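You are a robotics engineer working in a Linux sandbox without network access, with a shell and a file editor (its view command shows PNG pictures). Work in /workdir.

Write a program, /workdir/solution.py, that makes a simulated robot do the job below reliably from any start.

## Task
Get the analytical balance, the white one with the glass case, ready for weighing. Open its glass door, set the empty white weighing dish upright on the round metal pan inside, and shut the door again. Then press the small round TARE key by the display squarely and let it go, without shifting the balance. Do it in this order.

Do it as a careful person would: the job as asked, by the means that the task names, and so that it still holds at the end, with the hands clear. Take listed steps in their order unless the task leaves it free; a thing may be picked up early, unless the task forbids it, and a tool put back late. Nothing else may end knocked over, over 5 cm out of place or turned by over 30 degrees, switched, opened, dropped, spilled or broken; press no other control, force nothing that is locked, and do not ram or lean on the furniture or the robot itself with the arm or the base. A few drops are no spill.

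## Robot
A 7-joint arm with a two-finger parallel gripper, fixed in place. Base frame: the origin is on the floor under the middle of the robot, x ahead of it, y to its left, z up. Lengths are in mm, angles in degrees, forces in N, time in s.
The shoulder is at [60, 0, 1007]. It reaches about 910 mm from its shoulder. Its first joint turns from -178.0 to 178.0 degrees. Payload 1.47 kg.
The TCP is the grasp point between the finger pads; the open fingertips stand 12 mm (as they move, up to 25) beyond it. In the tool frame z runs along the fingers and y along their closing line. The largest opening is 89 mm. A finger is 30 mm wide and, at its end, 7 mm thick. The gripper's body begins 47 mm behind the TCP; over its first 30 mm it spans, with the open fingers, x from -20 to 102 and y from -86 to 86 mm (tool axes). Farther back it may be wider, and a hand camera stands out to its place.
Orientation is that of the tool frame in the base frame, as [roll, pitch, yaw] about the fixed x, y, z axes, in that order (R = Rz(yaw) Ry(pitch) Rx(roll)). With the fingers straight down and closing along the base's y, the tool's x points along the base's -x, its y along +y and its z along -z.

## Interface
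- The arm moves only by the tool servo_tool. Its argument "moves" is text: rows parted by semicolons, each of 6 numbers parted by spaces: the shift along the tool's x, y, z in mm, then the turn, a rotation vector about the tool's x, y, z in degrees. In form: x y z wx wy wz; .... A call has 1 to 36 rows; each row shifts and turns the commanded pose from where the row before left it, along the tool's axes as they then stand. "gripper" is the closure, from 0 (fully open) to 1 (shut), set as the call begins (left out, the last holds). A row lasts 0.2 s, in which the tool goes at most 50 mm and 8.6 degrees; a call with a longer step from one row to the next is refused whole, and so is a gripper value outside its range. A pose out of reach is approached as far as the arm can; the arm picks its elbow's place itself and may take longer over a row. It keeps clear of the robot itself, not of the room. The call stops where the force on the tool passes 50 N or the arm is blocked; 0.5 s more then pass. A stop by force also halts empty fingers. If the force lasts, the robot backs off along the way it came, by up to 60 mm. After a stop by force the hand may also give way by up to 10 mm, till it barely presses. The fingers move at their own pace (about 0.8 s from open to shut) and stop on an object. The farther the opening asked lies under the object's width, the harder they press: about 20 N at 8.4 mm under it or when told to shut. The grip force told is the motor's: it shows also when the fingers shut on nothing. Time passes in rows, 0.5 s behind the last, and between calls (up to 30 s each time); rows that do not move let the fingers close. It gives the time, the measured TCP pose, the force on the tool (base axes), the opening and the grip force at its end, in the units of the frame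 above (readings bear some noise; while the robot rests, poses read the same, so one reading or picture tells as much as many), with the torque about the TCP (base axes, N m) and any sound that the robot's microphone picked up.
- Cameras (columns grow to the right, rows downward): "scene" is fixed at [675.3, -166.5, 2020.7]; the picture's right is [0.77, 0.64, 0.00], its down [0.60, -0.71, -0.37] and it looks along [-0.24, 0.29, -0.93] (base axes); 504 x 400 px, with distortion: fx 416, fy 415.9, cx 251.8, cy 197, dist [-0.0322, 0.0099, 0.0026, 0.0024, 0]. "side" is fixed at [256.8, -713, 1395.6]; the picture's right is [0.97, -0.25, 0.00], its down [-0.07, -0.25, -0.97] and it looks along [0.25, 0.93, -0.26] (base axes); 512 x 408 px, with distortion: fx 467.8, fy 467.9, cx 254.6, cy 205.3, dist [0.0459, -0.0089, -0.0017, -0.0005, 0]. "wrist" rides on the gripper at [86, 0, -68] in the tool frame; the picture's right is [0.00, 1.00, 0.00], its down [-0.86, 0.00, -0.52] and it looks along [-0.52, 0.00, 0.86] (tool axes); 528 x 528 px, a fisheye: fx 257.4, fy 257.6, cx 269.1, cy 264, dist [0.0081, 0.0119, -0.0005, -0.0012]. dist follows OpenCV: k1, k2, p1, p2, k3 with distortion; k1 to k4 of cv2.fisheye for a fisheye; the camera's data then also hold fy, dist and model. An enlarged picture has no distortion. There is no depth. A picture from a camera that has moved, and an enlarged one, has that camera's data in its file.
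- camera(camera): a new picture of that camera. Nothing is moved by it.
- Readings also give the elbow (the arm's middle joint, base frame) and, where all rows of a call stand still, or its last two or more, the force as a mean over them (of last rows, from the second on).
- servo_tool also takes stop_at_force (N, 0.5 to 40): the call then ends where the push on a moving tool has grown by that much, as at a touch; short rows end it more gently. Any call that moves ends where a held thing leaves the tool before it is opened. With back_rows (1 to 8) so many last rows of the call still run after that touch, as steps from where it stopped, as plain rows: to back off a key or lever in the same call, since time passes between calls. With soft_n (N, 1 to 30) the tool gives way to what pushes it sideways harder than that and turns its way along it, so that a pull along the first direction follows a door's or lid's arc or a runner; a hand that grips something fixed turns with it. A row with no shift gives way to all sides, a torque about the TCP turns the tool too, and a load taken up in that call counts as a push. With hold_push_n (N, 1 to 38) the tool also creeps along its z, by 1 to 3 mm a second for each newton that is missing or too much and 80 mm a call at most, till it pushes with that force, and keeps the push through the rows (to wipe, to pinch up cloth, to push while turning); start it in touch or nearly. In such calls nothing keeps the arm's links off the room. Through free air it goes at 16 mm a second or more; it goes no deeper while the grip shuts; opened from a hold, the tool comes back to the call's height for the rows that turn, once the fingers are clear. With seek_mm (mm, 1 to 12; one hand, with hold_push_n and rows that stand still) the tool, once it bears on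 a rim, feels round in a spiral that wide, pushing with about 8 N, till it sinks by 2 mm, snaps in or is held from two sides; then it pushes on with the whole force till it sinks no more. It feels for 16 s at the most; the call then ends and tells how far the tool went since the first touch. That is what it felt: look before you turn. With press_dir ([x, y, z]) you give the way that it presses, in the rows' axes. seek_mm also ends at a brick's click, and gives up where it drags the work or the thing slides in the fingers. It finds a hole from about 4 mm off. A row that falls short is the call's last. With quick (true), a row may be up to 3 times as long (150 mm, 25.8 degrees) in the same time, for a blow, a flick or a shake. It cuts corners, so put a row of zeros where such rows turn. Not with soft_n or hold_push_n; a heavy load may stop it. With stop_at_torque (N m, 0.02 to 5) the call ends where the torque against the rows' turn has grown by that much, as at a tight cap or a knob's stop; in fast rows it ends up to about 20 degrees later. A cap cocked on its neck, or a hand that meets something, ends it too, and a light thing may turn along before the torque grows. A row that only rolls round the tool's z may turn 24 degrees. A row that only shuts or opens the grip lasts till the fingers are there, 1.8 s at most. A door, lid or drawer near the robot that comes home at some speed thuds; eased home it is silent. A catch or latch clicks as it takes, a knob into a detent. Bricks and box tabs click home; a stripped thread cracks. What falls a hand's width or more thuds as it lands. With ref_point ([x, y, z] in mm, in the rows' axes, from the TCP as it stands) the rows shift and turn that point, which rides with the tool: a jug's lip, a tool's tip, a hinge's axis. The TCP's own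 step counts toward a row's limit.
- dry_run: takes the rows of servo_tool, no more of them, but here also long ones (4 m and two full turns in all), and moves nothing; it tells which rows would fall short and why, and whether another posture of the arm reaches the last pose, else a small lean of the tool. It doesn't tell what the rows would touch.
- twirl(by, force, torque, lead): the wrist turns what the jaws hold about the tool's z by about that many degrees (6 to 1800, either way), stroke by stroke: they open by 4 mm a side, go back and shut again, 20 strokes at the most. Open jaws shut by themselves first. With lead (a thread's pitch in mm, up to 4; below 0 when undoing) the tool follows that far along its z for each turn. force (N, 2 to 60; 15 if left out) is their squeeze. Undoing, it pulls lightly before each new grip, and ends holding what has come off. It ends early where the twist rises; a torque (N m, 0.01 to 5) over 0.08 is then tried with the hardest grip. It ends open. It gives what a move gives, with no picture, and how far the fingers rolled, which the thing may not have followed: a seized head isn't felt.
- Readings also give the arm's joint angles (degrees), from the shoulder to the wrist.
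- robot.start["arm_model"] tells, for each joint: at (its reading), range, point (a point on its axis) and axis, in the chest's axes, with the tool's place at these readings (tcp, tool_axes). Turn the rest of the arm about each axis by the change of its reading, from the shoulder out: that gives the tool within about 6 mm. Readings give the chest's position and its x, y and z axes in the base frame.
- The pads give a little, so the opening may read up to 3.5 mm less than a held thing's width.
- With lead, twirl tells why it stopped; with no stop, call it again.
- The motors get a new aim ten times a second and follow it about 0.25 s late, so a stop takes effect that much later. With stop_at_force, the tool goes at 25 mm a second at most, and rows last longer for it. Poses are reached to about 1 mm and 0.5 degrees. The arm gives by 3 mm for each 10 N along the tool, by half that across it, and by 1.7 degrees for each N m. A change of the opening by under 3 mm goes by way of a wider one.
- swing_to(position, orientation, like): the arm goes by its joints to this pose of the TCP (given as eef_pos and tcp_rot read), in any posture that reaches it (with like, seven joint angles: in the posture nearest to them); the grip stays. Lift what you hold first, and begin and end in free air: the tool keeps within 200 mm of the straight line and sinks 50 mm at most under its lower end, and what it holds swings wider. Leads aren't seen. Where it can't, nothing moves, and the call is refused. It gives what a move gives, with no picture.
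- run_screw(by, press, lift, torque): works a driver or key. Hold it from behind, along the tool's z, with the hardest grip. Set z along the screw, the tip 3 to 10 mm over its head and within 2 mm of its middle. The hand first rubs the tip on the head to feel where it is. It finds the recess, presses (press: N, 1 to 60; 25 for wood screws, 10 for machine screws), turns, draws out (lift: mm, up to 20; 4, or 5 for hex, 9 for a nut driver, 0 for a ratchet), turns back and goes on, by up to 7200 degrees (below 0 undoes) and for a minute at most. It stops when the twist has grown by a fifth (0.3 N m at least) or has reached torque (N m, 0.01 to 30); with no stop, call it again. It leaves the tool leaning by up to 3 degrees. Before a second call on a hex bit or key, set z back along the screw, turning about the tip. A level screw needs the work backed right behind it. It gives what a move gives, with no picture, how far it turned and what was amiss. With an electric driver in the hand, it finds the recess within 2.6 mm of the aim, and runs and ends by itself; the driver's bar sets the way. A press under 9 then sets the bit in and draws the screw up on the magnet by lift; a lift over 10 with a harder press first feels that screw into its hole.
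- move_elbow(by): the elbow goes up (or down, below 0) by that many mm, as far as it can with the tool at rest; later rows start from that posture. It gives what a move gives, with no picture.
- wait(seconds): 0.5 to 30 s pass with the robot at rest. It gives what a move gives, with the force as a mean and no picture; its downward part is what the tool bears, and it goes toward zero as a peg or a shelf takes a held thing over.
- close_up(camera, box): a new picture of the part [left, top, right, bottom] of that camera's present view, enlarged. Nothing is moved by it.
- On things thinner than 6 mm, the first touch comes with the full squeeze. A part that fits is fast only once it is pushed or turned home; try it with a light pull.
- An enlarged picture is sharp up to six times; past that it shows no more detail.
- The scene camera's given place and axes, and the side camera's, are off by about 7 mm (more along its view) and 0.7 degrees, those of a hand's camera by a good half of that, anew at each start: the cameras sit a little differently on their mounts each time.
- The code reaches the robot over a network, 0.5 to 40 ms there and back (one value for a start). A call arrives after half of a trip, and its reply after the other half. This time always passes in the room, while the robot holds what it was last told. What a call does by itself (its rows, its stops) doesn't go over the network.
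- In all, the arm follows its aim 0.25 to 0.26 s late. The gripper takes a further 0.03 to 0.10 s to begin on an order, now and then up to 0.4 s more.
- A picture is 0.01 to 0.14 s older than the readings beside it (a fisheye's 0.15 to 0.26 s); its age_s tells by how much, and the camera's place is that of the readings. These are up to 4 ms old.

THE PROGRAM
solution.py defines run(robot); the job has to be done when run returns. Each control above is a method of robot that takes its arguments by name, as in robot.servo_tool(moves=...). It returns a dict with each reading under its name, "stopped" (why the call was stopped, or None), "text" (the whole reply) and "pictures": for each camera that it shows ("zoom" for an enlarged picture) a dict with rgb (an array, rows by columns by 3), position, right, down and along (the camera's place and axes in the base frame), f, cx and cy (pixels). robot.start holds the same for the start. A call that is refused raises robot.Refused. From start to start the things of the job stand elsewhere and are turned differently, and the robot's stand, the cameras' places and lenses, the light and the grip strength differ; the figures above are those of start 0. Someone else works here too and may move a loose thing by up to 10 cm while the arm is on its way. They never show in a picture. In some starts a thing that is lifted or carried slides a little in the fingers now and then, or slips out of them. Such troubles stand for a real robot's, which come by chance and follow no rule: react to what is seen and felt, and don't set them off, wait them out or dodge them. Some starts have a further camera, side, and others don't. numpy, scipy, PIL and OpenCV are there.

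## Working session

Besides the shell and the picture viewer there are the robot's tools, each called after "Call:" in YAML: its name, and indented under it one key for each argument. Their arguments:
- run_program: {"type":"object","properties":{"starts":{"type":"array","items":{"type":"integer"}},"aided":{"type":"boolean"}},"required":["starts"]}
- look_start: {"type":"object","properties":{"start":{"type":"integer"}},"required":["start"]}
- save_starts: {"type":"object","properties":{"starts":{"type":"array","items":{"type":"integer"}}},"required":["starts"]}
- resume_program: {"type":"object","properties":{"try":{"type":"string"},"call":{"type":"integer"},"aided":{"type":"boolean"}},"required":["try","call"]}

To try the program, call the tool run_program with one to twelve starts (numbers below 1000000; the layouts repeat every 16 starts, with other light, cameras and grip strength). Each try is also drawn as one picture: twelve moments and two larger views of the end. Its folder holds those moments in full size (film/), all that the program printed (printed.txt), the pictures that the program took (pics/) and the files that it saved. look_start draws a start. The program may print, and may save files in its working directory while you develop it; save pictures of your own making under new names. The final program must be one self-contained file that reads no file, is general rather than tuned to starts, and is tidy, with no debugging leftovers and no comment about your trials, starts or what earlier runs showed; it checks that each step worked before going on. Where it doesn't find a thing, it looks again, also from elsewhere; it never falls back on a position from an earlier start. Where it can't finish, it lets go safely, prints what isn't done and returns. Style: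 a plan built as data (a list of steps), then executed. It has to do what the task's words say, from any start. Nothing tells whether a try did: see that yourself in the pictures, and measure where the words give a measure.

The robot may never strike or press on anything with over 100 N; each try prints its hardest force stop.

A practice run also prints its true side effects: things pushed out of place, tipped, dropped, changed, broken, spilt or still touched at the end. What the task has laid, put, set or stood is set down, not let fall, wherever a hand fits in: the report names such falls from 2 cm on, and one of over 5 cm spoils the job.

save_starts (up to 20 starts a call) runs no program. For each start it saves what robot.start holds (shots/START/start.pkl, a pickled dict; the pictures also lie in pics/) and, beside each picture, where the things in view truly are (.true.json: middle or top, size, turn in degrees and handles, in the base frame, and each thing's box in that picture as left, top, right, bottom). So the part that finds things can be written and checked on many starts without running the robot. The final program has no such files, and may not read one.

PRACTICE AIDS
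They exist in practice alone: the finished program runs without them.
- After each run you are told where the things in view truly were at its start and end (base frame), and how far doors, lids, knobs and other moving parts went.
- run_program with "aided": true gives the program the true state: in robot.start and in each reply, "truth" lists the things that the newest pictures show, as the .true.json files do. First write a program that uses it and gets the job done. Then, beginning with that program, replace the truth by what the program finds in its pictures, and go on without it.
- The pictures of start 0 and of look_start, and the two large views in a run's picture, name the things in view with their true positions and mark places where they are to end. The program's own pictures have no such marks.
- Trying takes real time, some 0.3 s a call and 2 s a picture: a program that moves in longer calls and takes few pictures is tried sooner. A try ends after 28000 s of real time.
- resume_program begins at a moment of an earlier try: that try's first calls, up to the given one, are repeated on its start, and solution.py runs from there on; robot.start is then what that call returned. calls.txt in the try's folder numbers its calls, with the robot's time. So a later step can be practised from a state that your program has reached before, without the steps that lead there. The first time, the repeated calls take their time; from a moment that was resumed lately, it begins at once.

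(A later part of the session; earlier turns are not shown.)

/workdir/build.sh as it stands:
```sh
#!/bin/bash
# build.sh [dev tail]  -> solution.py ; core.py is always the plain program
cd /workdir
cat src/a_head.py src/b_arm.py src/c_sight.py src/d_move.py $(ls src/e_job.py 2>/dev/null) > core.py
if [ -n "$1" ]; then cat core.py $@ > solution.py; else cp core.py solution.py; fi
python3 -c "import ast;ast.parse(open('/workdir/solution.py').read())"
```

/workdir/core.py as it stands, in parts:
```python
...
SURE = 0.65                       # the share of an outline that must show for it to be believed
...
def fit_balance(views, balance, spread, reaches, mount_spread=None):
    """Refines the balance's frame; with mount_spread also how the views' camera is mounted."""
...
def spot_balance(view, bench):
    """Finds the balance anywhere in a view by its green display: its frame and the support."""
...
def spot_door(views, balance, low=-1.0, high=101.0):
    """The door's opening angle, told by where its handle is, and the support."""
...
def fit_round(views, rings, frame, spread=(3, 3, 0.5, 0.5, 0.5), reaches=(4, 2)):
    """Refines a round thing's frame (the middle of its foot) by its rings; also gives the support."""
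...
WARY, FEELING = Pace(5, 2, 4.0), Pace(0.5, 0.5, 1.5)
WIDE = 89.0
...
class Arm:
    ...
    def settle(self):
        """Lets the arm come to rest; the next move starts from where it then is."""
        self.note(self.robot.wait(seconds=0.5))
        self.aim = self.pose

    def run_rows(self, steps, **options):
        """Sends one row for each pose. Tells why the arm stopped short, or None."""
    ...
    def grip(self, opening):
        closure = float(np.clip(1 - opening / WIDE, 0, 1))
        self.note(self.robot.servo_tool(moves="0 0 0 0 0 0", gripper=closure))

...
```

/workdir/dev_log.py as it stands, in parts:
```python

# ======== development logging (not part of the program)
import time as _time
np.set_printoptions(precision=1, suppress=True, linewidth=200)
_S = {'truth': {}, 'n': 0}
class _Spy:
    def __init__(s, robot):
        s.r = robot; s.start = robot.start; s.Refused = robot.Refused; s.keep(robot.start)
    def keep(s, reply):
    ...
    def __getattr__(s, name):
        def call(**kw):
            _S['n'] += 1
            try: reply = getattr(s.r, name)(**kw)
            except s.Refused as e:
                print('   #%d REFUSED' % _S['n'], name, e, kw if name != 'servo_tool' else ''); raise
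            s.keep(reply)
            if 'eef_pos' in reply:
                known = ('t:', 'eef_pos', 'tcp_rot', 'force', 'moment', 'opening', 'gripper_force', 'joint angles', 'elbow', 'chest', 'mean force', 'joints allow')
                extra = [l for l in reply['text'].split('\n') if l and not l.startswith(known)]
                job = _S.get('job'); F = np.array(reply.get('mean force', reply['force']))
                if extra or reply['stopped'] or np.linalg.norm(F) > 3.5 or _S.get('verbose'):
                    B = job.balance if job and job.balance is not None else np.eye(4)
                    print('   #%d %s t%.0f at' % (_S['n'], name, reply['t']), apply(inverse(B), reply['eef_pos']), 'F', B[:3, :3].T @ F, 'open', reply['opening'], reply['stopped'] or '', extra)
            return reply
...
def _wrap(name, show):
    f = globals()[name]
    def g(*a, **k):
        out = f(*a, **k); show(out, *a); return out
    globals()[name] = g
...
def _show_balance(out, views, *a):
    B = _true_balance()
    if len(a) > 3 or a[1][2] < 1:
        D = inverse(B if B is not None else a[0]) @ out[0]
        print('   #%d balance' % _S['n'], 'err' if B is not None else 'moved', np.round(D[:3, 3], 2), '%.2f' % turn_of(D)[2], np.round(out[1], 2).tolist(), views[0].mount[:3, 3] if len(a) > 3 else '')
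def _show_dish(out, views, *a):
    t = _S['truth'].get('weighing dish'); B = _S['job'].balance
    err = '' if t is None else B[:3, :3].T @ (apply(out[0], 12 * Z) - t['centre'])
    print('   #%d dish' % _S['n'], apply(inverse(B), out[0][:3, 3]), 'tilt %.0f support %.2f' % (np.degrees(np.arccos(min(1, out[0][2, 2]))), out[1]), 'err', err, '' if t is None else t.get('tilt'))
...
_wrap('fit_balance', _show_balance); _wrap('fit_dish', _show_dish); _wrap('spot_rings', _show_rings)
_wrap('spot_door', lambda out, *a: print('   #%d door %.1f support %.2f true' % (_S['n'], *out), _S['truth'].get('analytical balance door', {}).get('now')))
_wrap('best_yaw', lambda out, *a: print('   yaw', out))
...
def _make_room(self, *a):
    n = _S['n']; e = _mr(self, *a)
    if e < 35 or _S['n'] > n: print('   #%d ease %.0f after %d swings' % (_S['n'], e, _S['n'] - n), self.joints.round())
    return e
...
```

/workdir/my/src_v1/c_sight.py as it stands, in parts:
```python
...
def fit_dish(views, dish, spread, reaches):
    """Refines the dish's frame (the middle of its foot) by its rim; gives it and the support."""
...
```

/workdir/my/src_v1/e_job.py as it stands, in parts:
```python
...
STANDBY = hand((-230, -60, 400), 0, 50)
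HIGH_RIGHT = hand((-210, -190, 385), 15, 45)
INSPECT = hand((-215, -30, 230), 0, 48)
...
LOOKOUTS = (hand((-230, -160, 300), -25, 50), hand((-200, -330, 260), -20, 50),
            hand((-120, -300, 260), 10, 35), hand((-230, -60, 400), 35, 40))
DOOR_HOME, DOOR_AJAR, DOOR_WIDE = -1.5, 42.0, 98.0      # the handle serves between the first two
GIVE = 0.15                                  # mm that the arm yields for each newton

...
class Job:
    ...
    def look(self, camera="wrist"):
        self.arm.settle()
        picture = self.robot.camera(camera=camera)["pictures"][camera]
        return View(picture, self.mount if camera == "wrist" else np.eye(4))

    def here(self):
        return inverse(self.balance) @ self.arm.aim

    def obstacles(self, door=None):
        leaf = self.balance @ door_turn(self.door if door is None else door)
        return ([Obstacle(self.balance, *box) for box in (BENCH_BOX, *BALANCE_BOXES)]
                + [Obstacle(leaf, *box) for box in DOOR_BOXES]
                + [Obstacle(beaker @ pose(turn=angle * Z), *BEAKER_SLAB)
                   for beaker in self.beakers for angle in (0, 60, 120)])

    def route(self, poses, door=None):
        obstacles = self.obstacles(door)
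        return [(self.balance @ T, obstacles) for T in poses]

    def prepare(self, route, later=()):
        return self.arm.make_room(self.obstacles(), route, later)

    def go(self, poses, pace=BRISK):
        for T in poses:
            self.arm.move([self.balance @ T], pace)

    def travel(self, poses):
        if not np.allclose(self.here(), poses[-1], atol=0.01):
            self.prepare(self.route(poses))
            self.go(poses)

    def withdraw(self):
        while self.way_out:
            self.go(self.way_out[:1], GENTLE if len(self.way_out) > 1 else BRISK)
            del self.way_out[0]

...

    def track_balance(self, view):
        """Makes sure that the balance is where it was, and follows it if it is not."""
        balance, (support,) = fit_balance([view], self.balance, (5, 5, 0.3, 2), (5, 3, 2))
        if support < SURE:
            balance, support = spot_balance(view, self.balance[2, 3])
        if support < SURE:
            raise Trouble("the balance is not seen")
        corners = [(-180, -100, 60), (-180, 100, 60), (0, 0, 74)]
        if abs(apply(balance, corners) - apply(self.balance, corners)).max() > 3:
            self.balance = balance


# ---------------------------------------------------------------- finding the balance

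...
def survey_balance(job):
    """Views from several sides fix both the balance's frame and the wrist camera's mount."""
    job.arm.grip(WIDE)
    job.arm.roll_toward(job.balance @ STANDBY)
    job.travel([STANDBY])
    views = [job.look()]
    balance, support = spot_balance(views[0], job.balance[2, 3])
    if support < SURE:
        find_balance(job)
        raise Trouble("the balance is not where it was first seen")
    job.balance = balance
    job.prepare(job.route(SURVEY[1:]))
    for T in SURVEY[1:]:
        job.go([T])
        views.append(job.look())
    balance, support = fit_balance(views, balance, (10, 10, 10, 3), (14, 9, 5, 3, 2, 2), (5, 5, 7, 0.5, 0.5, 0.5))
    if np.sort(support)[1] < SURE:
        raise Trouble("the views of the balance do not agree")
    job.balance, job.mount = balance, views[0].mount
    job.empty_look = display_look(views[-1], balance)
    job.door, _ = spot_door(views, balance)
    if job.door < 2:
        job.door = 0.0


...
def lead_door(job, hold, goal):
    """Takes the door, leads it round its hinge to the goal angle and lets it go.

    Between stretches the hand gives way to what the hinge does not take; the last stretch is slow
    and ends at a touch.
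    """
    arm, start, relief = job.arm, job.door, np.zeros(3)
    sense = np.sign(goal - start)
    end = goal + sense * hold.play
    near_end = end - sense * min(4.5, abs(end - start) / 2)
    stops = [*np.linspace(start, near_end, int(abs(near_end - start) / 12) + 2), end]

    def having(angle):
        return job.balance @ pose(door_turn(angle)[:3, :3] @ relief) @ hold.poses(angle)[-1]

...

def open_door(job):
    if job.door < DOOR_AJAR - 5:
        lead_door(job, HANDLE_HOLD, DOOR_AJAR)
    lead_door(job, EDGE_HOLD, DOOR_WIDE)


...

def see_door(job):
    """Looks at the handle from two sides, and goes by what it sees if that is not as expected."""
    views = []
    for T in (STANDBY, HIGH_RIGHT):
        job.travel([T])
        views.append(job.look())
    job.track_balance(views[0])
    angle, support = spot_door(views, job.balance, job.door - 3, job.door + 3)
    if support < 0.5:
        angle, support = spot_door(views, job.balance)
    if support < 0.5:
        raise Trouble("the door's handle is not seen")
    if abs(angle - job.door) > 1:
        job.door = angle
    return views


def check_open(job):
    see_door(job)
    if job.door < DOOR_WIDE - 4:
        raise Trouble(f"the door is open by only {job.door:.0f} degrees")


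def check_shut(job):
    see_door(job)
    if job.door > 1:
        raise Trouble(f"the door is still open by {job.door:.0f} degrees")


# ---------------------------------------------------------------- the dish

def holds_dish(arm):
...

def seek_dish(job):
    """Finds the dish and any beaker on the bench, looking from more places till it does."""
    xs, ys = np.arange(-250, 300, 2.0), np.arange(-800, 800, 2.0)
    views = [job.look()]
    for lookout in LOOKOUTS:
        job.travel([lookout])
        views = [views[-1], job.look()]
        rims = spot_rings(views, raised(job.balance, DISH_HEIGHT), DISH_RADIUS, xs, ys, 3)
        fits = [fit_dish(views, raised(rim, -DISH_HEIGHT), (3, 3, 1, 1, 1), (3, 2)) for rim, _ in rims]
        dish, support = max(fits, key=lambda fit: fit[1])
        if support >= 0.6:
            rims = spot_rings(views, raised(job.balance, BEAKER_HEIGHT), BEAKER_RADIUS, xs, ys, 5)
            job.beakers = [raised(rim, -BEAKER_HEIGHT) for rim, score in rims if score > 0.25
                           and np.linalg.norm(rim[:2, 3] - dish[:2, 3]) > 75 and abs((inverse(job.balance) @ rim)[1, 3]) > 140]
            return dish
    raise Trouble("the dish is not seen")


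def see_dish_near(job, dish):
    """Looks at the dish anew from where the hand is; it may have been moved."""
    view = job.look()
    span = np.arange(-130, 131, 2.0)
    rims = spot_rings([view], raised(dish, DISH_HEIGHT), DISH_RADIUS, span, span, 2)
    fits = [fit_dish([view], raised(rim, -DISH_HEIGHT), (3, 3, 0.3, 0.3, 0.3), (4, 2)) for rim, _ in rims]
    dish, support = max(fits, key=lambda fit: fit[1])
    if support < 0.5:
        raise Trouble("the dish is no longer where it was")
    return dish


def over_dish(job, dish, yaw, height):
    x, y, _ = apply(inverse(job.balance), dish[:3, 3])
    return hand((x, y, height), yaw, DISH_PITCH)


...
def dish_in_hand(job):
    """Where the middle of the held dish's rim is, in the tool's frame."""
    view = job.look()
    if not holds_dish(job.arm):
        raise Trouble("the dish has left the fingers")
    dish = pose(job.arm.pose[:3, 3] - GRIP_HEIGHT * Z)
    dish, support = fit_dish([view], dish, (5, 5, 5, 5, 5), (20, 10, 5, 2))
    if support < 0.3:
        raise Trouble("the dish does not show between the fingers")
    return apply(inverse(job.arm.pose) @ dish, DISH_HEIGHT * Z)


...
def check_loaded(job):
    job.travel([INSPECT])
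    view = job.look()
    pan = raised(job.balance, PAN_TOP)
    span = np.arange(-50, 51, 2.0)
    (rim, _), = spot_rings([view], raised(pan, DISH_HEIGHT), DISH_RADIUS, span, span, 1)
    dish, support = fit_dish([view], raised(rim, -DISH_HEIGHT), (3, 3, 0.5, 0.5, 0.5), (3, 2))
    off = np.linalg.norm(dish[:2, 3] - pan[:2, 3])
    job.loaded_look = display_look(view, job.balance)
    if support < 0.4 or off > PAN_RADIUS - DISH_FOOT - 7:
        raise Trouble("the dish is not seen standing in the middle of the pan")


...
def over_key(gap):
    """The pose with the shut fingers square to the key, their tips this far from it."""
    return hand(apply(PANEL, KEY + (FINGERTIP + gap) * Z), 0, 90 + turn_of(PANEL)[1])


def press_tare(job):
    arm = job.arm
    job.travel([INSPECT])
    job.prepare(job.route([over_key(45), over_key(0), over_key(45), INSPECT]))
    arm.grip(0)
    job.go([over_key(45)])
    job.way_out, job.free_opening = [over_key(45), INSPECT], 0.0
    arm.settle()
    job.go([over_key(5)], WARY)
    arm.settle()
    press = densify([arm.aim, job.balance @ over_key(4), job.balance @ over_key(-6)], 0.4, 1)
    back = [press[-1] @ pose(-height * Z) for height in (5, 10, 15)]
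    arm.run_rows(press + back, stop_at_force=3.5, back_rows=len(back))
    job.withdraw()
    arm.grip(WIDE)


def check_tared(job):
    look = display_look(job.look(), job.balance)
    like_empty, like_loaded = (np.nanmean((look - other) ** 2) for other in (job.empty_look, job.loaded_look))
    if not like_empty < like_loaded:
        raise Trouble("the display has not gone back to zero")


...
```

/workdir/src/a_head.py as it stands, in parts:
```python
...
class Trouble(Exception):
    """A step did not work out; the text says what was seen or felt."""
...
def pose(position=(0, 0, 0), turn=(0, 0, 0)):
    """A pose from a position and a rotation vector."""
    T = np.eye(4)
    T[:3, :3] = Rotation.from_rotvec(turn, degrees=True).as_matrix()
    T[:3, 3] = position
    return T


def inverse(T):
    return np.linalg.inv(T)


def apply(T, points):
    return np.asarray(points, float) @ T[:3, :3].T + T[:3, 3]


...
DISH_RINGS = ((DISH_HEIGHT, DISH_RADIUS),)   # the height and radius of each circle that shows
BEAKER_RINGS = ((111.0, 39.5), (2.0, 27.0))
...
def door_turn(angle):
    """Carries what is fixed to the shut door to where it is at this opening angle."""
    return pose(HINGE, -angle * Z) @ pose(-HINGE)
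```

```bash
cd /workdir && python3 - <<'EOF'
p='src/e_job.py'; s=open(p).read()
def rep(a,b):
    global s
    assert s.count(a)==1,(s.count(a),a)
    s=s.replace(a,b)
def between(a,b,new):
    global s
    i=s.index(a); j=s.index(b,i); s=s[:i]+new+s[j:]

between('    def track_balance','# ---------------------------------------------------------------- finding','''    def watch_balance(self, view):
        """Makes sure that the balance is where it was; if it is not, notes where it is now."""
        balance, (support,) = fit_balance([view], self.balance, (5, 5, 0.3, 2), (5, 3, 2))
        if support < SURE:
            balance, support = spot_balance(view, self.balance[2, 3])
        if support < SURE:
            raise Trouble("the balance is not seen")
        corners = [(-180, -100, 60), (-180, 100, 60), (0, 0, 74)]
        if abs(apply(balance, corners) - apply(self.balance, corners)).max() > 3:
            self.balance = balance
            raise Trouble("the balance is no longer where it was")


''')
between('    arm, start, relief = job.arm','def open_door','''    arm, angle, relief = job.arm, job.door, np.zeros(3)
    sense = np.sign(goal - angle)
    end = goal + sense * hold.play
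    free = max(abs(end - angle) - 4.5, 0)
    stops = [*(angle + sense * np.linspace(0, free, int(np.ceil(free / 12)) + 1))[1:], end]

    def having(angle):
        return job.balance @ pose(door_turn(angle)[:3, :3] @ relief) @ hold.poses(angle)[-1]

    def way_out(angle):
        return [*hold.poses(angle)[-2::-1], STANDBY]

    *way_in, grasp = hold.poses(angle)
    job.travel([STANDBY])
    job.prepare(job.route(way_in) + [(having(stop), job.obstacles(stop)) for stop in (angle, *stops)]
                + job.route(way_out(end), goal))
    arm.grip(hold.loose)
    job.go(way_in[:1])
    job.way_out, job.free_opening = [STANDBY], hold.loose
    job.watch_balance(job.look())
    job.go(way_in[1:])
    job.way_out = way_out(angle)
    arm.settle()
    job.go([grasp], WARY)
    arm.settle()
    unloaded = arm.force
    arm.grip(hold.tight)
    for stop in (*stops, end):
        if not hold.reads[0] < arm.opening < hold.reads[1]:
            raise Trouble(f"the fingers are {arm.opening:.0f} mm apart, so they do not have the door")
        load = (job.balance @ door_turn(angle))[:3, :3].T @ (arm.force - unloaded)
        if np.linalg.norm(load) > 15:
            raise Trouble(f"the door resists with {np.linalg.norm(load):.0f} N")
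        relief += GIVE * load * (0, 1, 1) * (abs(load) > 2)
        angles = np.linspace(angle, stop, 28 if stop == end else 8)
        guard = {"stop_at_force": 3.5} if stop == end else {}
        why = arm.run_rows([having(step) for step in angles[1:]], **guard)
        angle = min(angles, key=lambda step: np.linalg.norm(having(step) - arm.aim))
        job.door, job.way_out = max(0.0, angle - sense * hold.play), way_out(angle)
        if why and not guard:
            raise Trouble(f"the door's swing was cut short: {why}")
        if guard and abs(end - angle) < 1.8:
            break
    arm.grip(hold.loose)
    job.withdraw()


''')
rep('''    and ends at a touch.
''','''    and ends at a touch, and is taken up once more if that comes early.
''')
between('def see_door','# ---------------------------------------------------------------- the dish','''def see_door(job):
    """Looks at the handle from two sides, and goes by what it sees if that is not as expected."""
    views = []
    for T in (STANDBY, HIGH_RIGHT):
        job.travel([T])
        views.append(job.look())
    job.watch_balance(views[0])
    angle, support = spot_door(views, job.balance, job.door - 3, job.door + 3)
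    if support < 0.5:
        angle, support = spot_door(views, job.balance)
    if support < 0.5:
        raise Trouble("the door's handle is not seen")
    if angle < DOOR_LATCHED:
        job.door = 0.0
    elif abs(angle - job.door) > 1 or job.door < 2:
        job.door = angle


def check_open(job):
    see_door(job)
    if job.door < DOOR_WIDE - 4:
        raise Trouble(f"the door is open by only {job.door:.0f} degrees")


def check_shut(job):
    see_door(job)
    if job.door > 0:
        raise Trouble(f"the door is still open by {job.door:.0f} degrees")


''')
rep('''GIVE = 0.15 ''','''DOOR_LATCHED = 1.0                           # a door seen at a smaller angle is shut
GIVE = 0.15 ''')
rep('''    if job.door < 2:
        job.door = 0.0
''','''    if job.door < 2 * DOOR_LATCHED:
        job.door = 0.0
''')
between('def seek_dish','def over_dish','''def seek_dish(job):
    """Finds the dish and any beaker on the bench, looking from more places till it does."""
    xs, ys = (-250, 300), (-800, 800)
    views = [job.look()]
    for lookout in LOOKOUTS:
        job.travel([lookout])
        views = [views[-1], job.look()]
        dish, support = spot_round(views, DISH_RINGS, job.balance, xs, ys)[0]
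        if support >= SURE:
            beakers = spot_round(views, BEAKER_RINGS, job.balance, xs, ys, 5)
            job.beakers = [beaker for beaker, support in beakers if support >= 0.6]
            return dish
    raise Trouble("the dish is not seen")


def see_dish_near(job, dish):
    """Looks at the dish anew from where the hand is; it may have been moved."""
    view = job.look()
    stayed, support = fit_round([view], DISH_RINGS, dish)
    if support >= SURE:
        return stayed
    moved, rival = spot_round([view], DISH_RINGS, dish, (-130, 130), (-130, 130))[0]
    if rival >= SURE:
        return moved
    if support < 0.5:
        raise Trouble("the dish is no longer where it was")
    return stayed


''')
rep("fit_dish([view], dish, (5, 5, 5, 5, 5), (20, 10, 5, 2))","fit_round([view], DISH_RINGS, dish, (5, 5, 5, 5, 5), (20, 10, 5, 2))")
between('    span = np.arange(-50, 51, 2.0)','    off = np.linalg','''    dish, support = spot_round([view], DISH_RINGS, pan, (-50, 50), (-50, 50), 2)[0]
''')
between("    arm.grip(0)\n    job.go([over_key(45)])","def check_tared",'''    job.watch_balance(job.look())
    arm.grip(0)
    job.go([over_key(45)])
    job.way_out, job.free_opening = [over_key(45), INSPECT], 0.0
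    arm.settle()
    job.go([over_key(5)], WARY)
    arm.settle()
    press, back = np.linspace(4, -6, 13), (-1, 4, 9)
    arm.run_rows([job.balance @ over_key(gap) for gap in (*press, *back)],
                 stop_at_force=3.5, back_rows=len(back))
    job.withdraw()
    arm.grip(WIDE)


''')
rep('''        if not np.allclose(self.here(), poses[-1], atol=0.01):
            self.prepare(self.route(poses))
''','''        if not np.allclose(self.here(), poses[-1], atol=0.01):
            self.prepare(self.route(poses))
''')
open(p,'w').write(s)

p='dev_log.py'; s=open(p).read()
between('def _show_dish','_wrap(\'spot_door\'','''def _desc(T, s, rings):
    name = 'weighing dish' if rings is DISH_RINGS else ([k for k in _S['truth'] if 'beaker' in k] + [''])[0]
    t = _S['truth'].get(name); B = _S['job'].balance
    err = '' if t is None else ' err %.1f' % np.linalg.norm((apply(T, rings[0][0] / 2 * Z) - t['centre'])) + (' T%s' % t['tilt'] if t.get('tilt') else '')
    return '%s t%.0f s%.2f%s' % (apply(inverse(B), T[:3, 3]), np.degrees(np.arccos(min(1, T[2, 2]))), s, err)
def _show_round(out, views, rings, *a):
    if not _S.get('inspot'): print('   #%d fit' % _S['n'], _desc(*out, rings))
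_sr = spot_round
def spot_round(views, rings, *a):
    _S['inspot'] = 1; out = _sr(views, rings, *a); _S['inspot'] = 0
    print('   #%d %s' % (_S['n'], 'dish' if rings is DISH_RINGS else 'beaker'), _desc(*out[0], rings), 'next', ['%.2f' % s for _, s in out[1:2]]); return out
_wrap('fit_balance', _show_balance); _wrap('fit_round', _show_round)
''')
rep("reply['stopped'] or '', extra)","[e.replace(': the force on the tool changed by as much as was asked; the commanded pose now lies on the row\\'s line, as far along as the tool got', ' (force)') for e in extra] or reply['stopped'] or '')")
rep("np.linalg.norm(F) > 3.5","np.linalg.norm(F) > 6")
rep("    if len(a) > 3 or a[1][2] < 1:","    if len(a) > 3 or (a[1][2] < 1 and (out[1][0] < 0.8 or abs(out[0] - a[0]).max() > 1)):")
rep("if e < 35 or _S['n'] > n:","if e < 25:")
# keep the tool's reply short: the log goes to a file of its own
s=s.replace("# ======== development logging (not part of the program)\n","""# ======== development logging (not part of the program)
import builtins as _b
_LOG = open('log.txt', 'w')
def print(*a):
    _b.print(*a, file=_LOG, flush=True)
    if not str(a[0]).startswith(('  ', 'Done')): _b.print(*a)
""")
open(p,'w').write(s)
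EOF
./build.sh dev_log.py; sed -n 1,200p fake.py | grep -n "core\.\|c\.\(spot\|fit\|see\|seek\|dish\|Job\)" | head -30
```

```text
47:    core.View=V; core.spot_balance=lambda v,b:(B,1); core.fit_balance=lambda v,*a:(B,np.ones(len(v))); core.display_look=lambda *a:np.array([1. if r.tag=='check_loaded' else 0])
48:    core.spot_door=lambda *a:(job.door,1)
49:    core.spot_rings=lambda views,frame,radius,xs,ys,n:[(raised(b,111),1) for b in beak] if radius==BEAKER_RADIUS else [(raised(dish,24),1)]
50:    core.fit_dish=lambda views,d,*a:(raised(B,74),1) if r.tag=='check_loaded' else (d,1)
```

Call:
run_program:
  starts: [202,207,214,210,216,323,437,548,655,761,876,989]
  aided: true

```text
start 202: the program ran to its end; ended at 286 s after 181 calls; force stops 0; side effects: none; picture: runs/008_start202/film.png
truly, at the start (base frame, mm): analytical balance door middle [520.0, 233.0, 1118.0], turned to 0.0 degrees (shut 0.0, open 100.0); weighing dish middle [740.0, 64.0, 912.0], turned 1.0 degrees; analytical balance pan top [580.0, 297.0, 974.0], turned 45.0 degrees; analytical balance tare key middle [488.0, 134.0, 956.0], slid to -0.0 (shut 0.0, open 2.0)
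truly, at the end (base frame, mm): analytical balance door middle [520.0, 233.0, 1118.0], turned to 0.0 degrees (shut 0.0, open 100.0); weighing dish middle [581.0, 298.0, 986.0], turned -136.0 degrees; analytical balance pan top [580.0, 297.0, 974.0], turned 45.0 degrees; analytical balance tare key middle [488.0, 134.0, 956.0], slid to -0.0 (shut 0.0, open 2.0); analytical balance middle [557.0, 274.0, 1092.0], turned 45.0 degrees; analytical balance weighing pan middle [580.0, 297.0, 970.0], slid to 0.0 (shut 0.0, open 1.0)
truly, parts that move: analytical balance door turns from 0 (shut) to 100 (open) degrees: 0 at the start, 0 to 97.8 on the way, 0 at the end; analytical balance tare key slides from 0 (shut) to 2 (open) mm: -0 at the start, -0 to -0 on the way, -0 at the end; analytical balance weighing pan slides from 0 (shut) to 1 (open) mm: -0 at the start, -0 to 0.1 on the way, 0 at the end; archive drawer slides from 0 (shut) to 380 (open) mm: 0 at the start, 0 to 0 on the way, 0 at the end; storage drawer slides from 0 (shut) to 380 (open) mm: 0 at the start, 0 to 0 on the way, 0 at the end
Could not set the dish on the pan: a move was cut short: stopped in row 15: the held thing left the tool; the commanded pose is now the measured one.
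real 442 s

start 207: the program ran to its end; ended at 259 s after 166 calls; force stops 0; side effects: none; picture: runs/008_start207/film.png
truly, at the start (base frame, mm): analytical balance door middle [520.0, 304.0, 1118.0], turned to 0.0 degrees (shut 0.0, open 100.0); weighing dish middle [656.0, 147.0, 912.0], turned -17.0 degrees; analytical balance pan top [580.0, 368.0, 974.0], turned 45.0 degrees; analytical balance tare key middle [488.0, 205.0, 956.0], slid to -0.0 (shut 0.0, open 2.0)
truly, at the end (base frame, mm): analytical balance door middle [520.0, 304.0, 1118.0], turned to 0.0 degrees (shut 0.0, open 100.0); weighing dish middle [582.0, 367.0, 986.0], turned -32.0 degrees; analytical balance pan top [580.0, 368.0, 974.0], turned 45.0 degrees; analytical balance tare key middle [488.0, 205.0, 956.0], slid to -0.0 (shut 0.0, open 2.0); analytical balance middle [557.0, 345.0, 1092.0], turned 45.0 degrees; analytical balance weighing pan middle [580.0, 368.0, 970.0], slid to 0.0 (shut 0.0, open 1.0)
truly, parts that move: analytical balance door turns from 0 (shut) to 100 (open) degrees: 0 at the start, 0 to 99 on the way, 0 at the end; analytical balance tare key slides from 0 (shut) to 2 (open) mm: -0 at the start, -0 to -0 on the way, -0 at the end; analytical balance weighing pan slides from 0 (shut) to 1 (open) mm: -0 at the start, -0 to 0.1 on the way, 0 at the end; archive drawer slides from 0 (shut) to 380 (open) mm: 0 at the start, 0 to 0 on the way, 0 at the end; storage drawer slides from 0 (shut) to 380 (open) mm: 0 at the start, 0 to 0 on the way, 0 at the end
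real 438 s

start 214: the program ran to its end; ended at 262 s after 171 calls; force stops 0; side effects: none; picture: runs/008_start214/film.png
truly, at the start (base frame, mm): analytical balance door middle [449.0, 233.0, 1118.0], turned to 0.0 degrees (shut 0.0, open 100.0); weighing dish middle [618.0, 66.0, 912.0], turned -68.0 degrees; analytical balance pan top [509.0, 297.0, 974.0], turned 45.0 degrees; analytical balance tare key middle [417.0, 134.0, 956.0], slid to -0.0 (shut 0.0, open 2.0)
truly, at the end (base frame, mm): analytical balance door middle [449.0, 233.0, 1118.0], turned to 0.0 degrees (shut 0.0, open 100.0); weighing dish middle [508.0, 298.0, 986.0], turned -55.0 degrees; analytical balance pan top [509.0, 297.0, 974.0], turned 45.0 degrees; analytical balance tare key middle [417.0, 134.0, 956.0], slid to -0.0 (shut 0.0, open 2.0); analytical balance middle [486.0, 274.0, 1092.0], turned 45.0 degrees; analytical balance weighing pan middle [509.0, 297.0, 970.0], slid to 0.0 (shut 0.0, open 1.0)
truly, parts that move: analytical balance door turns from 0 (shut) to 100 (open) degrees: 0 at the start, 0 to 97.2 on the way, 0 at the end; analytical balance tare key slides from 0 (shut) to 2 (open) mm: -0 at the start, -0 to -0 on the way, -0 at the end; analytical balance weighing pan slides from 0 (shut) to 1 (open) mm: -0 at the start, -0 to 0.1 on the way, 0 at the end; archive drawer slides from 0 (shut) to 380 (open) mm: 0 at the start, 0 to 0 on the way, 0 at the end; storage drawer slides from 0 (shut) to 380 (open) mm: 0 at the start, 0 to 0 on the way, 0 at the end
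real 438 s

start 210: the program ran to its end; ended at 259 s after 173 calls; force stops 0; side effects: none; picture: runs/008_start210/film.png
truly, at the start (base frame, mm): analytical balance door middle [152.0, 582.0, 1118.0], turned to 0.0 degrees (shut 0.0, open 100.0); weighing dish middle [417.0, 515.0, 912.0], turned 162.0 degrees; analytical balance pan top [150.0, 670.0, 974.0], turned 90.0 degrees; analytical balance tare key middle [200.0, 490.0, 956.0], slid to -0.0 (shut 0.0, open 2.0)
truly, at the end (base frame, mm): analytical balance door middle [152.0, 582.0, 1118.0], turned to 0.0 degrees (shut 0.0, open 100.0); weighing dish middle [151.0, 670.0, 986.0], turned -135.0 degrees; analytical balance pan top [150.0, 670.0, 974.0], turned 90.0 degrees; analytical balance tare key middle [200.0, 490.0, 956.0], slid to -0.0 (shut 0.0, open 2.0); analytical balance middle [150.0, 638.0, 1092.0], turned 90.0 degrees; analytical balance weighing pan middle [150.0, 670.0, 970.0], slid to 0.0 (shut 0.0, open 1.0)
truly, parts that move: analytical balance door turns from 0 (shut) to 100 (open) degrees: 0 at the start, 0 to 98.1 on the way, 0 at the end; analytical balance tare key slides from 0 (shut) to 2 (open) mm: -0 at the start, -0 to -0 on the way, -0 at the end; analytical balance weighing pan slides from 0 (shut) to 1 (open) mm: -0 at the start, -0 to 0.1 on the way, 0 at the end; archive drawer slides from 0 (shut) to 380 (open) mm: 0 at the start, 0 to 0 on the way, 0 at the end; storage drawer slides from 0 (shut) to 380 (open) mm: 0 at the start, 0 to 0 on the way, 0 at the end
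real 406 s

start 216: the program ran to its end; ended at 252 s after 160 calls; force stops 0; side effects: none; picture: runs/008_start216/film.png
truly, at the start (base frame, mm): analytical balance door middle [582.0, -52.0, 1118.0], turned to 0.0 degrees (shut 0.0, open 100.0); weighing dish middle [498.0, -226.0, 912.0], turned 74.0 degrees; analytical balance pan top [670.0, -50.0, 974.0], turned 0.0 degrees; analytical balance tare key middle [490.0, -100.0, 956.0], slid to -0.0 (shut 0.0, open 2.0)
truly, at the end (base frame, mm): analytical balance door middle [582.0, -52.0, 1118.0], turned to 0.0 degrees (shut 0.0, open 100.0); weighing dish middle [670.0, -51.0, 986.0], turned 0.0 degrees; analytical balance pan top [670.0, -50.0, 974.0], turned 0.0 degrees; analytical balance tare key middle [490.0, -100.0, 956.0], slid to -0.0 (shut 0.0, open 2.0); analytical balance middle [637.0, -50.0, 1092.0], turned 0.0 degrees; analytical balance weighing pan middle [670.0, -50.0, 970.0], slid to 0.0 (shut 0.0, open 1.0)
truly, parts that move: analytical balance door turns from 0 (shut) to 100 (open) degrees: 0 at the start, 0 to 97.6 on the way, 0 at the end; analytical balance tare key slides from 0 (shut) to 2 (open) mm: -0 at the start, -0 to -0 on the way, -0 at the end; analytical balance weighing pan slides from 0 (shut) to 1 (open) mm: -0 at the start, -0 to 0.1 on the way, 0 at the end; archive drawer slides from 0 (shut) to 380 (open) mm: 0 at the start, 0 to 0 on the way, 0 at the end; storage drawer slides from 0 (shut) to 380 (open) mm: 0 at the start, 0 to 0 on the way, 0 at the end
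real 395 s

start 323: the program ran to its end; ended at 266 s after 171 calls; force stops 0; side effects: none; picture: runs/008_start323/film.png
truly, at the start (base frame, mm): analytical balance door middle [532.0, 98.0, 1118.0], turned to 0.0 degrees (shut 0.0, open 100.0); weighing dish middle [605.0, -67.0, 912.0], turned -94.0 degrees; analytical balance pan top [620.0, 100.0, 974.0], turned 0.0 degrees; analytical balance tare key middle [440.0, 50.0, 956.0], slid to -0.0 (shut 0.0, open 2.0); analytical balance middle [588.0, 100.0, 1092.0], turned 0.0 degrees
truly, at the end (base frame, mm): analytical balance door middle [532.0, 98.0, 1118.0], turned to 0.0 degrees (shut 0.0, open 100.0); weighing dish middle [621.0, 100.0, 986.0], turned -176.0 degrees; analytical balance pan top [620.0, 100.0, 974.0], turned 0.0 degrees; analytical balance tare key middle [440.0, 50.0, 956.0], slid to -0.0 (shut 0.0, open 2.0); analytical balance middle [587.0, 100.0, 1092.0], turned 0.0 degrees; analytical balance weighing pan middle [620.0, 100.0, 970.0], slid to 0.0 (shut 0.0, open 1.0)
truly, parts that move: analytical balance door turns from 0 (shut) to 100 (open) degrees: 0 at the start, 0 to 98.3 on the way, 0 at the end; analytical balance tare key slides from 0 (shut) to 2 (open) mm: -0 at the start, -0 to -0 on the way, -0 at the end; analytical balance weighing pan slides from 0 (shut) to 1 (open) mm: -0 at the start, -0 to 0.1 on the way, 0 at the end; archive drawer slides from 0 (shut) to 380 (open) mm: 0 at the start, 0 to 0 on the way, 0 at the end; storage drawer slides from 0 (shut) to 380 (open) mm: 0 at the start, 0 to 0 on the way, 0 at the end
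real 415 s

start 437: the program ran to its end; ended at 268 s after 174 calls; force stops 0; side effects: none; picture: runs/008_start437/film.png
truly, at the start (base frame, mm): analytical balance door middle [532.0, -202.0, 1118.0], turned to 0.0 degrees (shut 0.0, open 100.0); weighing dish middle [450.0, -570.0, 912.0], turned -29.0 degrees; analytical balance pan top [620.0, -200.0, 974.0], turned 0.0 degrees; analytical balance tare key middle [440.0, -250.0, 956.0], slid to -0.0 (shut 0.0, open 2.0)
truly, at the end (base frame, mm): analytical balance door middle [532.0, -202.0, 1118.0], turned to 0.0 degrees (shut 0.0, open 100.0); weighing dish middle [621.0, -201.0, 986.0], turned -7.0 degrees; analytical balance pan top [620.0, -200.0, 974.0], turned 0.0 degrees; analytical balance tare key middle [440.0, -250.0, 956.0], slid to -0.0 (shut 0.0, open 2.0); analytical balance middle [587.0, -200.0, 1092.0], turned 0.0 degrees; analytical balance weighing pan middle [620.0, -200.0, 970.0], slid to 0.0 (shut 0.0, open 1.0)
truly, parts that move: analytical balance door turns from 0 (shut) to 100 (open) degrees: 0 at the start, 0 to 97.8 on the way, 0 at the end; analytical balance tare key slides from 0 (shut) to 2 (open) mm: -0 at the start, -0 to -0 on the way, -0 at the end; analytical balance weighing pan slides from 0 (shut) to 1 (open) mm: -0 at the start, -0 to 0.1 on the way, 0 at the end; archive drawer slides from 0 (shut) to 380 (open) mm: 0 at the start, 0 to 0 on the way, 0 at the end; storage drawer slides from 0 (shut) to 380 (open) mm: 0 at the start, 0 to 0 on the way, 0 at the end
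real 415 s

start 548: the program ran to its end; ended at 285 s after 187 calls; force stops 0; side effects: none; picture: runs/008_start548/film.png
truly, at the start (base frame, mm): analytical balance door middle [582.0, -152.0, 1118.0], turned to 0.0 degrees (shut 0.0, open 100.0); weighing dish middle [581.0, -397.0, 912.0], turned -37.0 degrees; analytical balance pan top [670.0, -150.0, 974.0], turned 0.0 degrees; analytical balance tare key middle [490.0, -200.0, 956.0], slid to -0.0 (shut 0.0, open 2.0)
truly, at the end (base frame, mm): analytical balance door middle [582.0, -152.0, 1118.0], turned to 0.0 degrees (shut 0.0, open 100.0); weighing dish middle [670.0, -149.0, 986.0], turned -16.0 degrees; analytical balance pan top [670.0, -150.0, 974.0], turned 0.0 degrees; analytical balance tare key middle [490.0, -200.0, 956.0], slid to -0.0 (shut 0.0, open 2.0); analytical balance middle [637.0, -150.0, 1092.0], turned 0.0 degrees; analytical balance weighing pan middle [670.0, -150.0, 970.0], slid to 0.0 (shut 0.0, open 1.0)
truly, parts that move: analytical balance door turns from 0 (shut) to 100 (open) degrees: 0 at the start, 0 to 97.9 on the way, 0 at the end; analytical balance tare key slides from 0 (shut) to 2 (open) mm: -0 at the start, -0 to -0 on the way, -0 at the end; analytical balance weighing pan slides from 0 (shut) to 1 (open) mm: -0 at the start, -0 to -0 on the way, 0 at the end; archive drawer slides from 0 (shut) to 380 (open) mm: 0 at the start, 0 to 0 on the way, 0 at the end; storage drawer slides from 0 (shut) to 380 (open) mm: 0 at the start, 0 to 0 on the way, 0 at the end
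Could not set the dish on the pan: the dish is no longer where it was.
real 444 s

start 655: the program ran to its end; ended at 250 s after 156 calls; force stops 0; side effects: none; picture: runs/008_start655/film.png
truly, at the start (base frame, mm): analytical balance door middle [520.0, 304.0, 1118.0], turned to 0.0 degrees (shut 0.0, open 100.0); weighing dish middle [656.0, 147.0, 912.0], turned -17.0 degrees; analytical balance pan top [580.0, 368.0, 974.0], turned 45.0 degrees; analytical balance tare key middle [488.0, 205.0, 956.0], slid to -0.0 (shut 0.0, open 2.0)
truly, at the end (base frame, mm): analytical balance door middle [520.0, 304.0, 1118.0], turned to 0.0 degrees (shut 0.0, open 100.0); weighing dish middle [581.0, 369.0, 986.0], turned -31.0 degrees; analytical balance pan top [580.0, 368.0, 974.0], turned 45.0 degrees; analytical balance tare key middle [488.0, 205.0, 956.0], slid to -0.0 (shut 0.0, open 2.0); analytical balance middle [557.0, 345.0, 1092.0], turned 45.0 degrees; analytical balance weighing pan middle [580.0, 368.0, 970.0], slid to 0.0 (shut 0.0, open 1.0)
truly, parts that move: analytical balance door turns from 0 (shut) to 100 (open) degrees: 0 at the start, 0 to 97.6 on the way, 0 at the end; analytical balance tare key slides from 0 (shut) to 2 (open) mm: -0 at the start, -0 to -0 on the way, -0 at the end; analytical balance weighing pan slides from 0 (shut) to 1 (open) mm: -0 at the start, -0 to 0.1 on the way, 0 at the end; archive drawer slides from 0 (shut) to 380 (open) mm: 0 at the start, 0 to 0 on the way, 0 at the end
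real 422 s

start 761: the program ran to its end; ended at 249 s after 155 calls; force stops 0; side effects: none; picture: runs/008_start761/film.png
truly, at the start (base frame, mm): analytical balance door middle [520.0, 233.0, 1118.0], turned to 0.0 degrees (shut 0.0, open 100.0); weighing dish middle [690.0, 18.0, 912.0], turned -24.0 degrees; analytical balance pan top [580.0, 297.0, 974.0], turned 45.0 degrees; analytical balance tare key middle [488.0, 134.0, 956.0], slid to -0.0 (shut 0.0, open 2.0)
truly, at the end (base frame, mm): analytical balance door middle [520.0, 233.0, 1118.0], turned to 0.0 degrees (shut 0.0, open 100.0); weighing dish middle [579.0, 298.0, 986.0], turned -9.0 degrees; analytical balance pan top [580.0, 297.0, 974.0], turned 45.0 degrees; analytical balance tare key middle [488.0, 134.0, 956.0], slid to -0.0 (shut 0.0, open 2.0); analytical balance middle [557.0, 274.0, 1092.0], turned 45.0 degrees; analytical balance weighing pan middle [580.0, 297.0, 970.0], slid to 0.0 (shut 0.0, open 1.0)
truly, parts that move: analytical balance door turns from 0 (shut) to 100 (open) degrees: 0 at the start, 0 to 97.2 on the way, 0 at the end; analytical balance tare key slides from 0 (shut) to 2 (open) mm: -0 at the start, -0 to -0 on the way, -0 at the end; analytical balance weighing pan slides from 0 (shut) to 1 (open) mm: -0 at the start, -0 to 0.1 on the way, 0 at the end; archive drawer slides from 0 (shut) to 380 (open) mm: 0 at the start, 0 to 0 on the way, 0 at the end; storage drawer slides from 0 (shut) to 380 (open) mm: 0 at the start, 0 to 0 on the way, 0 at the end
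real 411 s

start 876: the program ran to its end; ended at 265 s after 180 calls; force stops 0; side effects: none; picture: runs/008_start876/film.png
truly, at the start (base frame, mm): analytical balance door middle [202.0, 532.0, 1118.0], turned to 0.0 degrees (shut 0.0, open 100.0); weighing dish middle [392.0, 530.0, 912.0], turned -29.0 degrees; analytical balance tare key middle [250.0, 440.0, 956.0], slid to -0.0 (shut 0.0, open 2.0)
truly, at the end (base frame, mm): analytical balance door middle [202.0, 532.0, 1118.0], turned to 0.0 degrees (shut 0.0, open 100.0); weighing dish middle [199.0, 621.0, 986.0], turned -58.0 degrees; analytical balance pan top [200.0, 620.0, 974.0], turned 90.0 degrees; analytical balance tare key middle [250.0, 440.0, 956.0], slid to -0.0 (shut 0.0, open 2.0); analytical balance middle [200.0, 587.0, 1092.0], turned 90.0 degrees; analytical balance weighing pan middle [200.0, 620.0, 970.0], slid to 0.0 (shut 0.0, open 1.0)
truly, parts that move: analytical balance door turns from 0 (shut) to 100 (open) degrees: 0 at the start, 0 to 96.4 on the way, 0 at the end; analytical balance tare key slides from 0 (shut) to 2 (open) mm: -0 at the start, -0 to -0 on the way, -0 at the end; analytical balance weighing pan slides from 0 (shut) to 1 (open) mm: -0 at the start, -0 to -0 on the way, 0 at the end; archive drawer slides from 0 (shut) to 380 (open) mm: 0 at the start, 0 to 0 on the way, 0 at the end; storage drawer slides from 0 (shut) to 380 (open) mm: 0 at the start, 0 to 0 on the way, 0 at the end
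real 415 s

start 989: the program ran to its end; ended at 276 s after 184 calls; force stops 0; side effects: none; picture: runs/008_start989/film.png
truly, at the start (base frame, mm): analytical balance door middle [202.0, 533.0, 1118.0], turned to 0.0 degrees (shut 0.0, open 100.0); weighing dish middle [463.0, 437.0, 912.0], turned -132.0 degrees; analytical balance pan top [200.0, 620.0, 974.0], turned 90.0 degrees; analytical balance tare key middle [250.0, 440.0, 956.0], slid to -0.0 (shut 0.0, open 2.0); analytical balance middle [200.0, 588.0, 1092.0], turned 90.0 degrees; analytical balance weighing pan middle [200.0, 620.0, 970.0], slid to -0.0 (shut 0.0, open 1.0)
truly, at the end (base frame, mm): analytical balance door middle [202.0, 533.0, 1118.0], turned to 0.0 degrees (shut 0.0, open 100.0); weighing dish middle [199.0, 621.0, 986.0], turned -103.0 degrees; analytical balance pan top [200.0, 620.0, 974.0], turned 90.0 degrees; analytical balance tare key middle [250.0, 440.0, 956.0], slid to -0.0 (shut 0.0, open 2.0); analytical balance middle [200.0, 588.0, 1092.0], turned 90.0 degrees; analytical balance weighing pan middle [200.0, 620.0, 970.0], slid to 0.0 (shut 0.0, open 1.0)
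truly, parts that move: analytical balance door turns from 0 (shut) to 100 (open) degrees: 0 at the start, 0 to 97.7 on the way, 0 at the end; analytical balance tare key slides from 0 (shut) to 2 (open) mm: -0 at the start, -0 to -0 on the way, -0 at the end; analytical balance weighing pan slides from 0 (shut) to 1 (open) mm: -0 at the start, -0 to 0.1 on the way, 0 at the end; archive drawer slides from 0 (shut) to 380 (open) mm: 0 at the start, 0 to 0 on the way, 0 at the end
real 432 s
```

```bash
cd /workdir; for s in 202 548; do echo == $s; sed -n '/Done: open the/,/Done: set the/p' runs/008_start$s/log.txt | cut -c1-200; done; grep -h "a touch in" runs/008_*/log.txt | cut -c1-160; echo; for r in runs/008*; do echo $r $(grep -c " fit " $r/log.txt) $(grep -c " dish " $r/log.txt) $(grep " fit " $r/log.txt | tail -1); done
```

```text
== 202
Done: open the glass door.
   #70 dish [ -51.7 -278.1    0.4] t1 s1.00 err 0.9 next ['0.64']
   #70 beaker [ -80.3 -514.2    0.1] t0 s0.79 err 2.1 next ['0.39']
   yaw -15
   #74 fit [ -51.4 -277.6   -0. ] t1 s0.98 err 1.0
   #77 fit [ -51.8 -277.8   -0.3] t0 s1.00 err 0.6
   #80 fit [ -51.6 -277.9   -0.2] t0 s0.96 err 0.7
   #84 servo_tool t131 at [-150.3 -124.8  144.5] F [-0.   1.7  0.3] open 70.4 ['heard: thud', 'stopped in row 15: the held thing left the tool; the commanded pose is now the measured one']
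Could not set the dish on the pan: a move was cut short: stopped in row 15: the held thing left the tool; the commanded pose is now the measured one.
   #95 dish [ -88.6 -188.3    0.1] t1 s1.00 err 0.5 next ['0.47']
   #95 beaker [ -80.2 -514.5    0.5] t1 s0.82 err 2.1 next ['0.39']
   yaw 45
   #99 fit [ -88.1 -188.7    0.1] t1 s0.98 err 0.6
   #102 fit [ -87.9 -188.8   -0.2] t1 s0.92 err 0.6
   #105 fit [ -88.2 -188.9   -0. ] t0 s1.00 err 0.6
   #113 fit [ 2.4 -1.5 99.4] t3 s0.79 err 0.6 T5
   #116 servo_tool t186 at [  0.    0.7 101.3] F [0.4 1.2 2. ] open 75.6 ['stopped in row 11 (force)']
   #124 dish [-0.2 -0.4 74.2] t1 s0.94 err 1.2 next ['0.60']
Done: set the dish on the pan.
== 548
Done: open the glass door.
   #72 dish [ -89.3 -247.1    0.6] t1 s1.00 err 2.0 next ['0.62']
   #72 beaker [ -80.2 -485.7    0.4] t0 s0.86 err 2.3 next ['0.44']
   yaw -15
   #89 fit [ -88.9 -246.6    0.5] t1 s0.96 err 1.6
   #92 fit [ -87.6 -249.3    0.4] t1 s0.17 err 49.6
   #92 dish [-144.4 -272.2    0. ] t1 s0.29 err 12.0 next ['0.28']
Could not set the dish on the pan: the dish is no longer where it was.
   #103 dish [-134.3 -269.9    0.8] t1 s0.99 err 2.0 next ['0.70']
   #103 beaker [ -80.3 -485.8    0.2] t0 s0.81 err 2.4 next ['0.52']
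   yaw -15
   #107 fit [-134.3 -269.7    0.3] t0 s0.94 err 1.9
   #110 fit [-134.  -269.7   -0.1] t0 s0.93 err 1.6
   #113 fit [-134.2 -269.7   -0.2] t0 s0.96 err 1.8
   #121 fit [ 3.7  0.4 98.2] t2 s0.83 err 2.1 T1
   #131 dish [-1.7  0.2 74.3] t1 s0.98 err 3.0 next ['0.52']
Done: set the dish on the pan.
   #175 servo_tool t278 at [-193.6  -50.    94.8] F [ 0.6  0.  -1.1] open 0.0 ['a touch in row 12; it went on from row 14', 'heard: click']
   #160 servo_tool t252 at [-192.2  -50.    94.7] F [ 0.8  0.  -0.9] open 0.1 ['a touch in row 10; it went on from row 14', 'heard: click']
   #167 servo_tool t251 at [-191.7  -49.9   93.9] F [ 0.3  1.2 -0.1] open 0.0 ['a touch in row 12; it went on from row 14', 'heard: click']
   #165 servo_tool t254 at [-193.2  -49.6   93.6] F [-0.4 -0.1 -0.3] open 0.0 ['a touch in row 11; it went on from row 14', 'heard: click, click']
   #154 servo_tool t245 at [-192.6  -50.    93.1] F [-0.1  0.2  0.3] open 0.1 ['a touch in row 11; it went on from row 14', 'heard: click, click']
   #165 servo_tool t259 at [-192.2  -48.7   93.8] F [-0.5 -0.3  0.4] open 0.1 ['a touch in row 12; it went on from row 14', 'heard: click']
   #168 servo_tool t261 at [-192.3  -50.6   92.3] F [-0.3  0.4 -0.4] open 0.1 ['a touch in row 12; it went on from row 14', 'heard: click']
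   #181 servo_tool t277 at [-192.2  -50.2   93.2] F [-0.4 -0.   0.2] open 0.0 ['a touch in row 12; it went on from row 14', 'heard: click']
   #150 servo_tool t242 at [-190.5  -49.    94.6] F [0.1 0.4 0. ] open 0.0 ['a touch in row 13; it went on from row 14', 'heard: click']
   #149 servo_tool t242 at [-189.6  -50.8   92.7] F [-0.6 -0.1 -0.2] open 0.0 ['a touch in row 13; it went on from row 14', 'heard: click, click, click']
   #174 servo_tool t258 at [-191.6  -50.5   93.8] F [ 0.2  0.4 -0.2] open 0.0 ['a touch in row 11; it went on from row 14', 'heard: click']
   #178 servo_tool t268 at [-192.3  -51.    93.2] F [-0.7 -0.4  0.4] open 0.0 ['a touch in row 12; it went on from row 14', 'heard: click']

runs/008_start202 7 5 #113 fit [ 2.4 -1.5 99.4] t3 s0.79 err 0.6 T5
runs/008_start207 4 3 #98 fit [ 1.5 -0.8 99.9] t3 s0.75 err 1.8 T1
runs/008_start210 4 3 #105 fit [ 2.3 0.7 98.8] t1 s0.79 err 0.7 T1
runs/008_start214 4 3 #103 fit [ 4.3 -0.8 97.2] t3 s0.96 err 0.4 T1
runs/008_start216 4 3 #93 fit [ 4.5 -0.5 98.1] t2 s0.75 err 1.5 T2
runs/008_start323 6 4 #101 fit [ 0.4 -1.1 99.5] t1 s0.88 err 1.1 T1
runs/008_start437 4 3 #107 fit [ -0.6 0.6 101.4] t3 s0.88 err 2.4 T3
runs/008_start548 6 6 #121 fit [ 3.7 0.4 98.2] t2 s0.83 err 2.1 T1
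runs/008_start655 4 3 #89 fit [-1.7 -0.2 98.1] t4 s0.79 err 2.5 T1
runs/008_start761 4 3 #88 fit [-0.3 -0.2 98.2] t3 s0.92 err 1.0
runs/008_start876 4 3 #111 fit [ 0.5 0.2 99.1] t3 s0.88 err 2.2
runs/008_start989 6 4 #115 fit [ 1.7 0.7 96. ] t1 s1.00 err 1.4 T1
```

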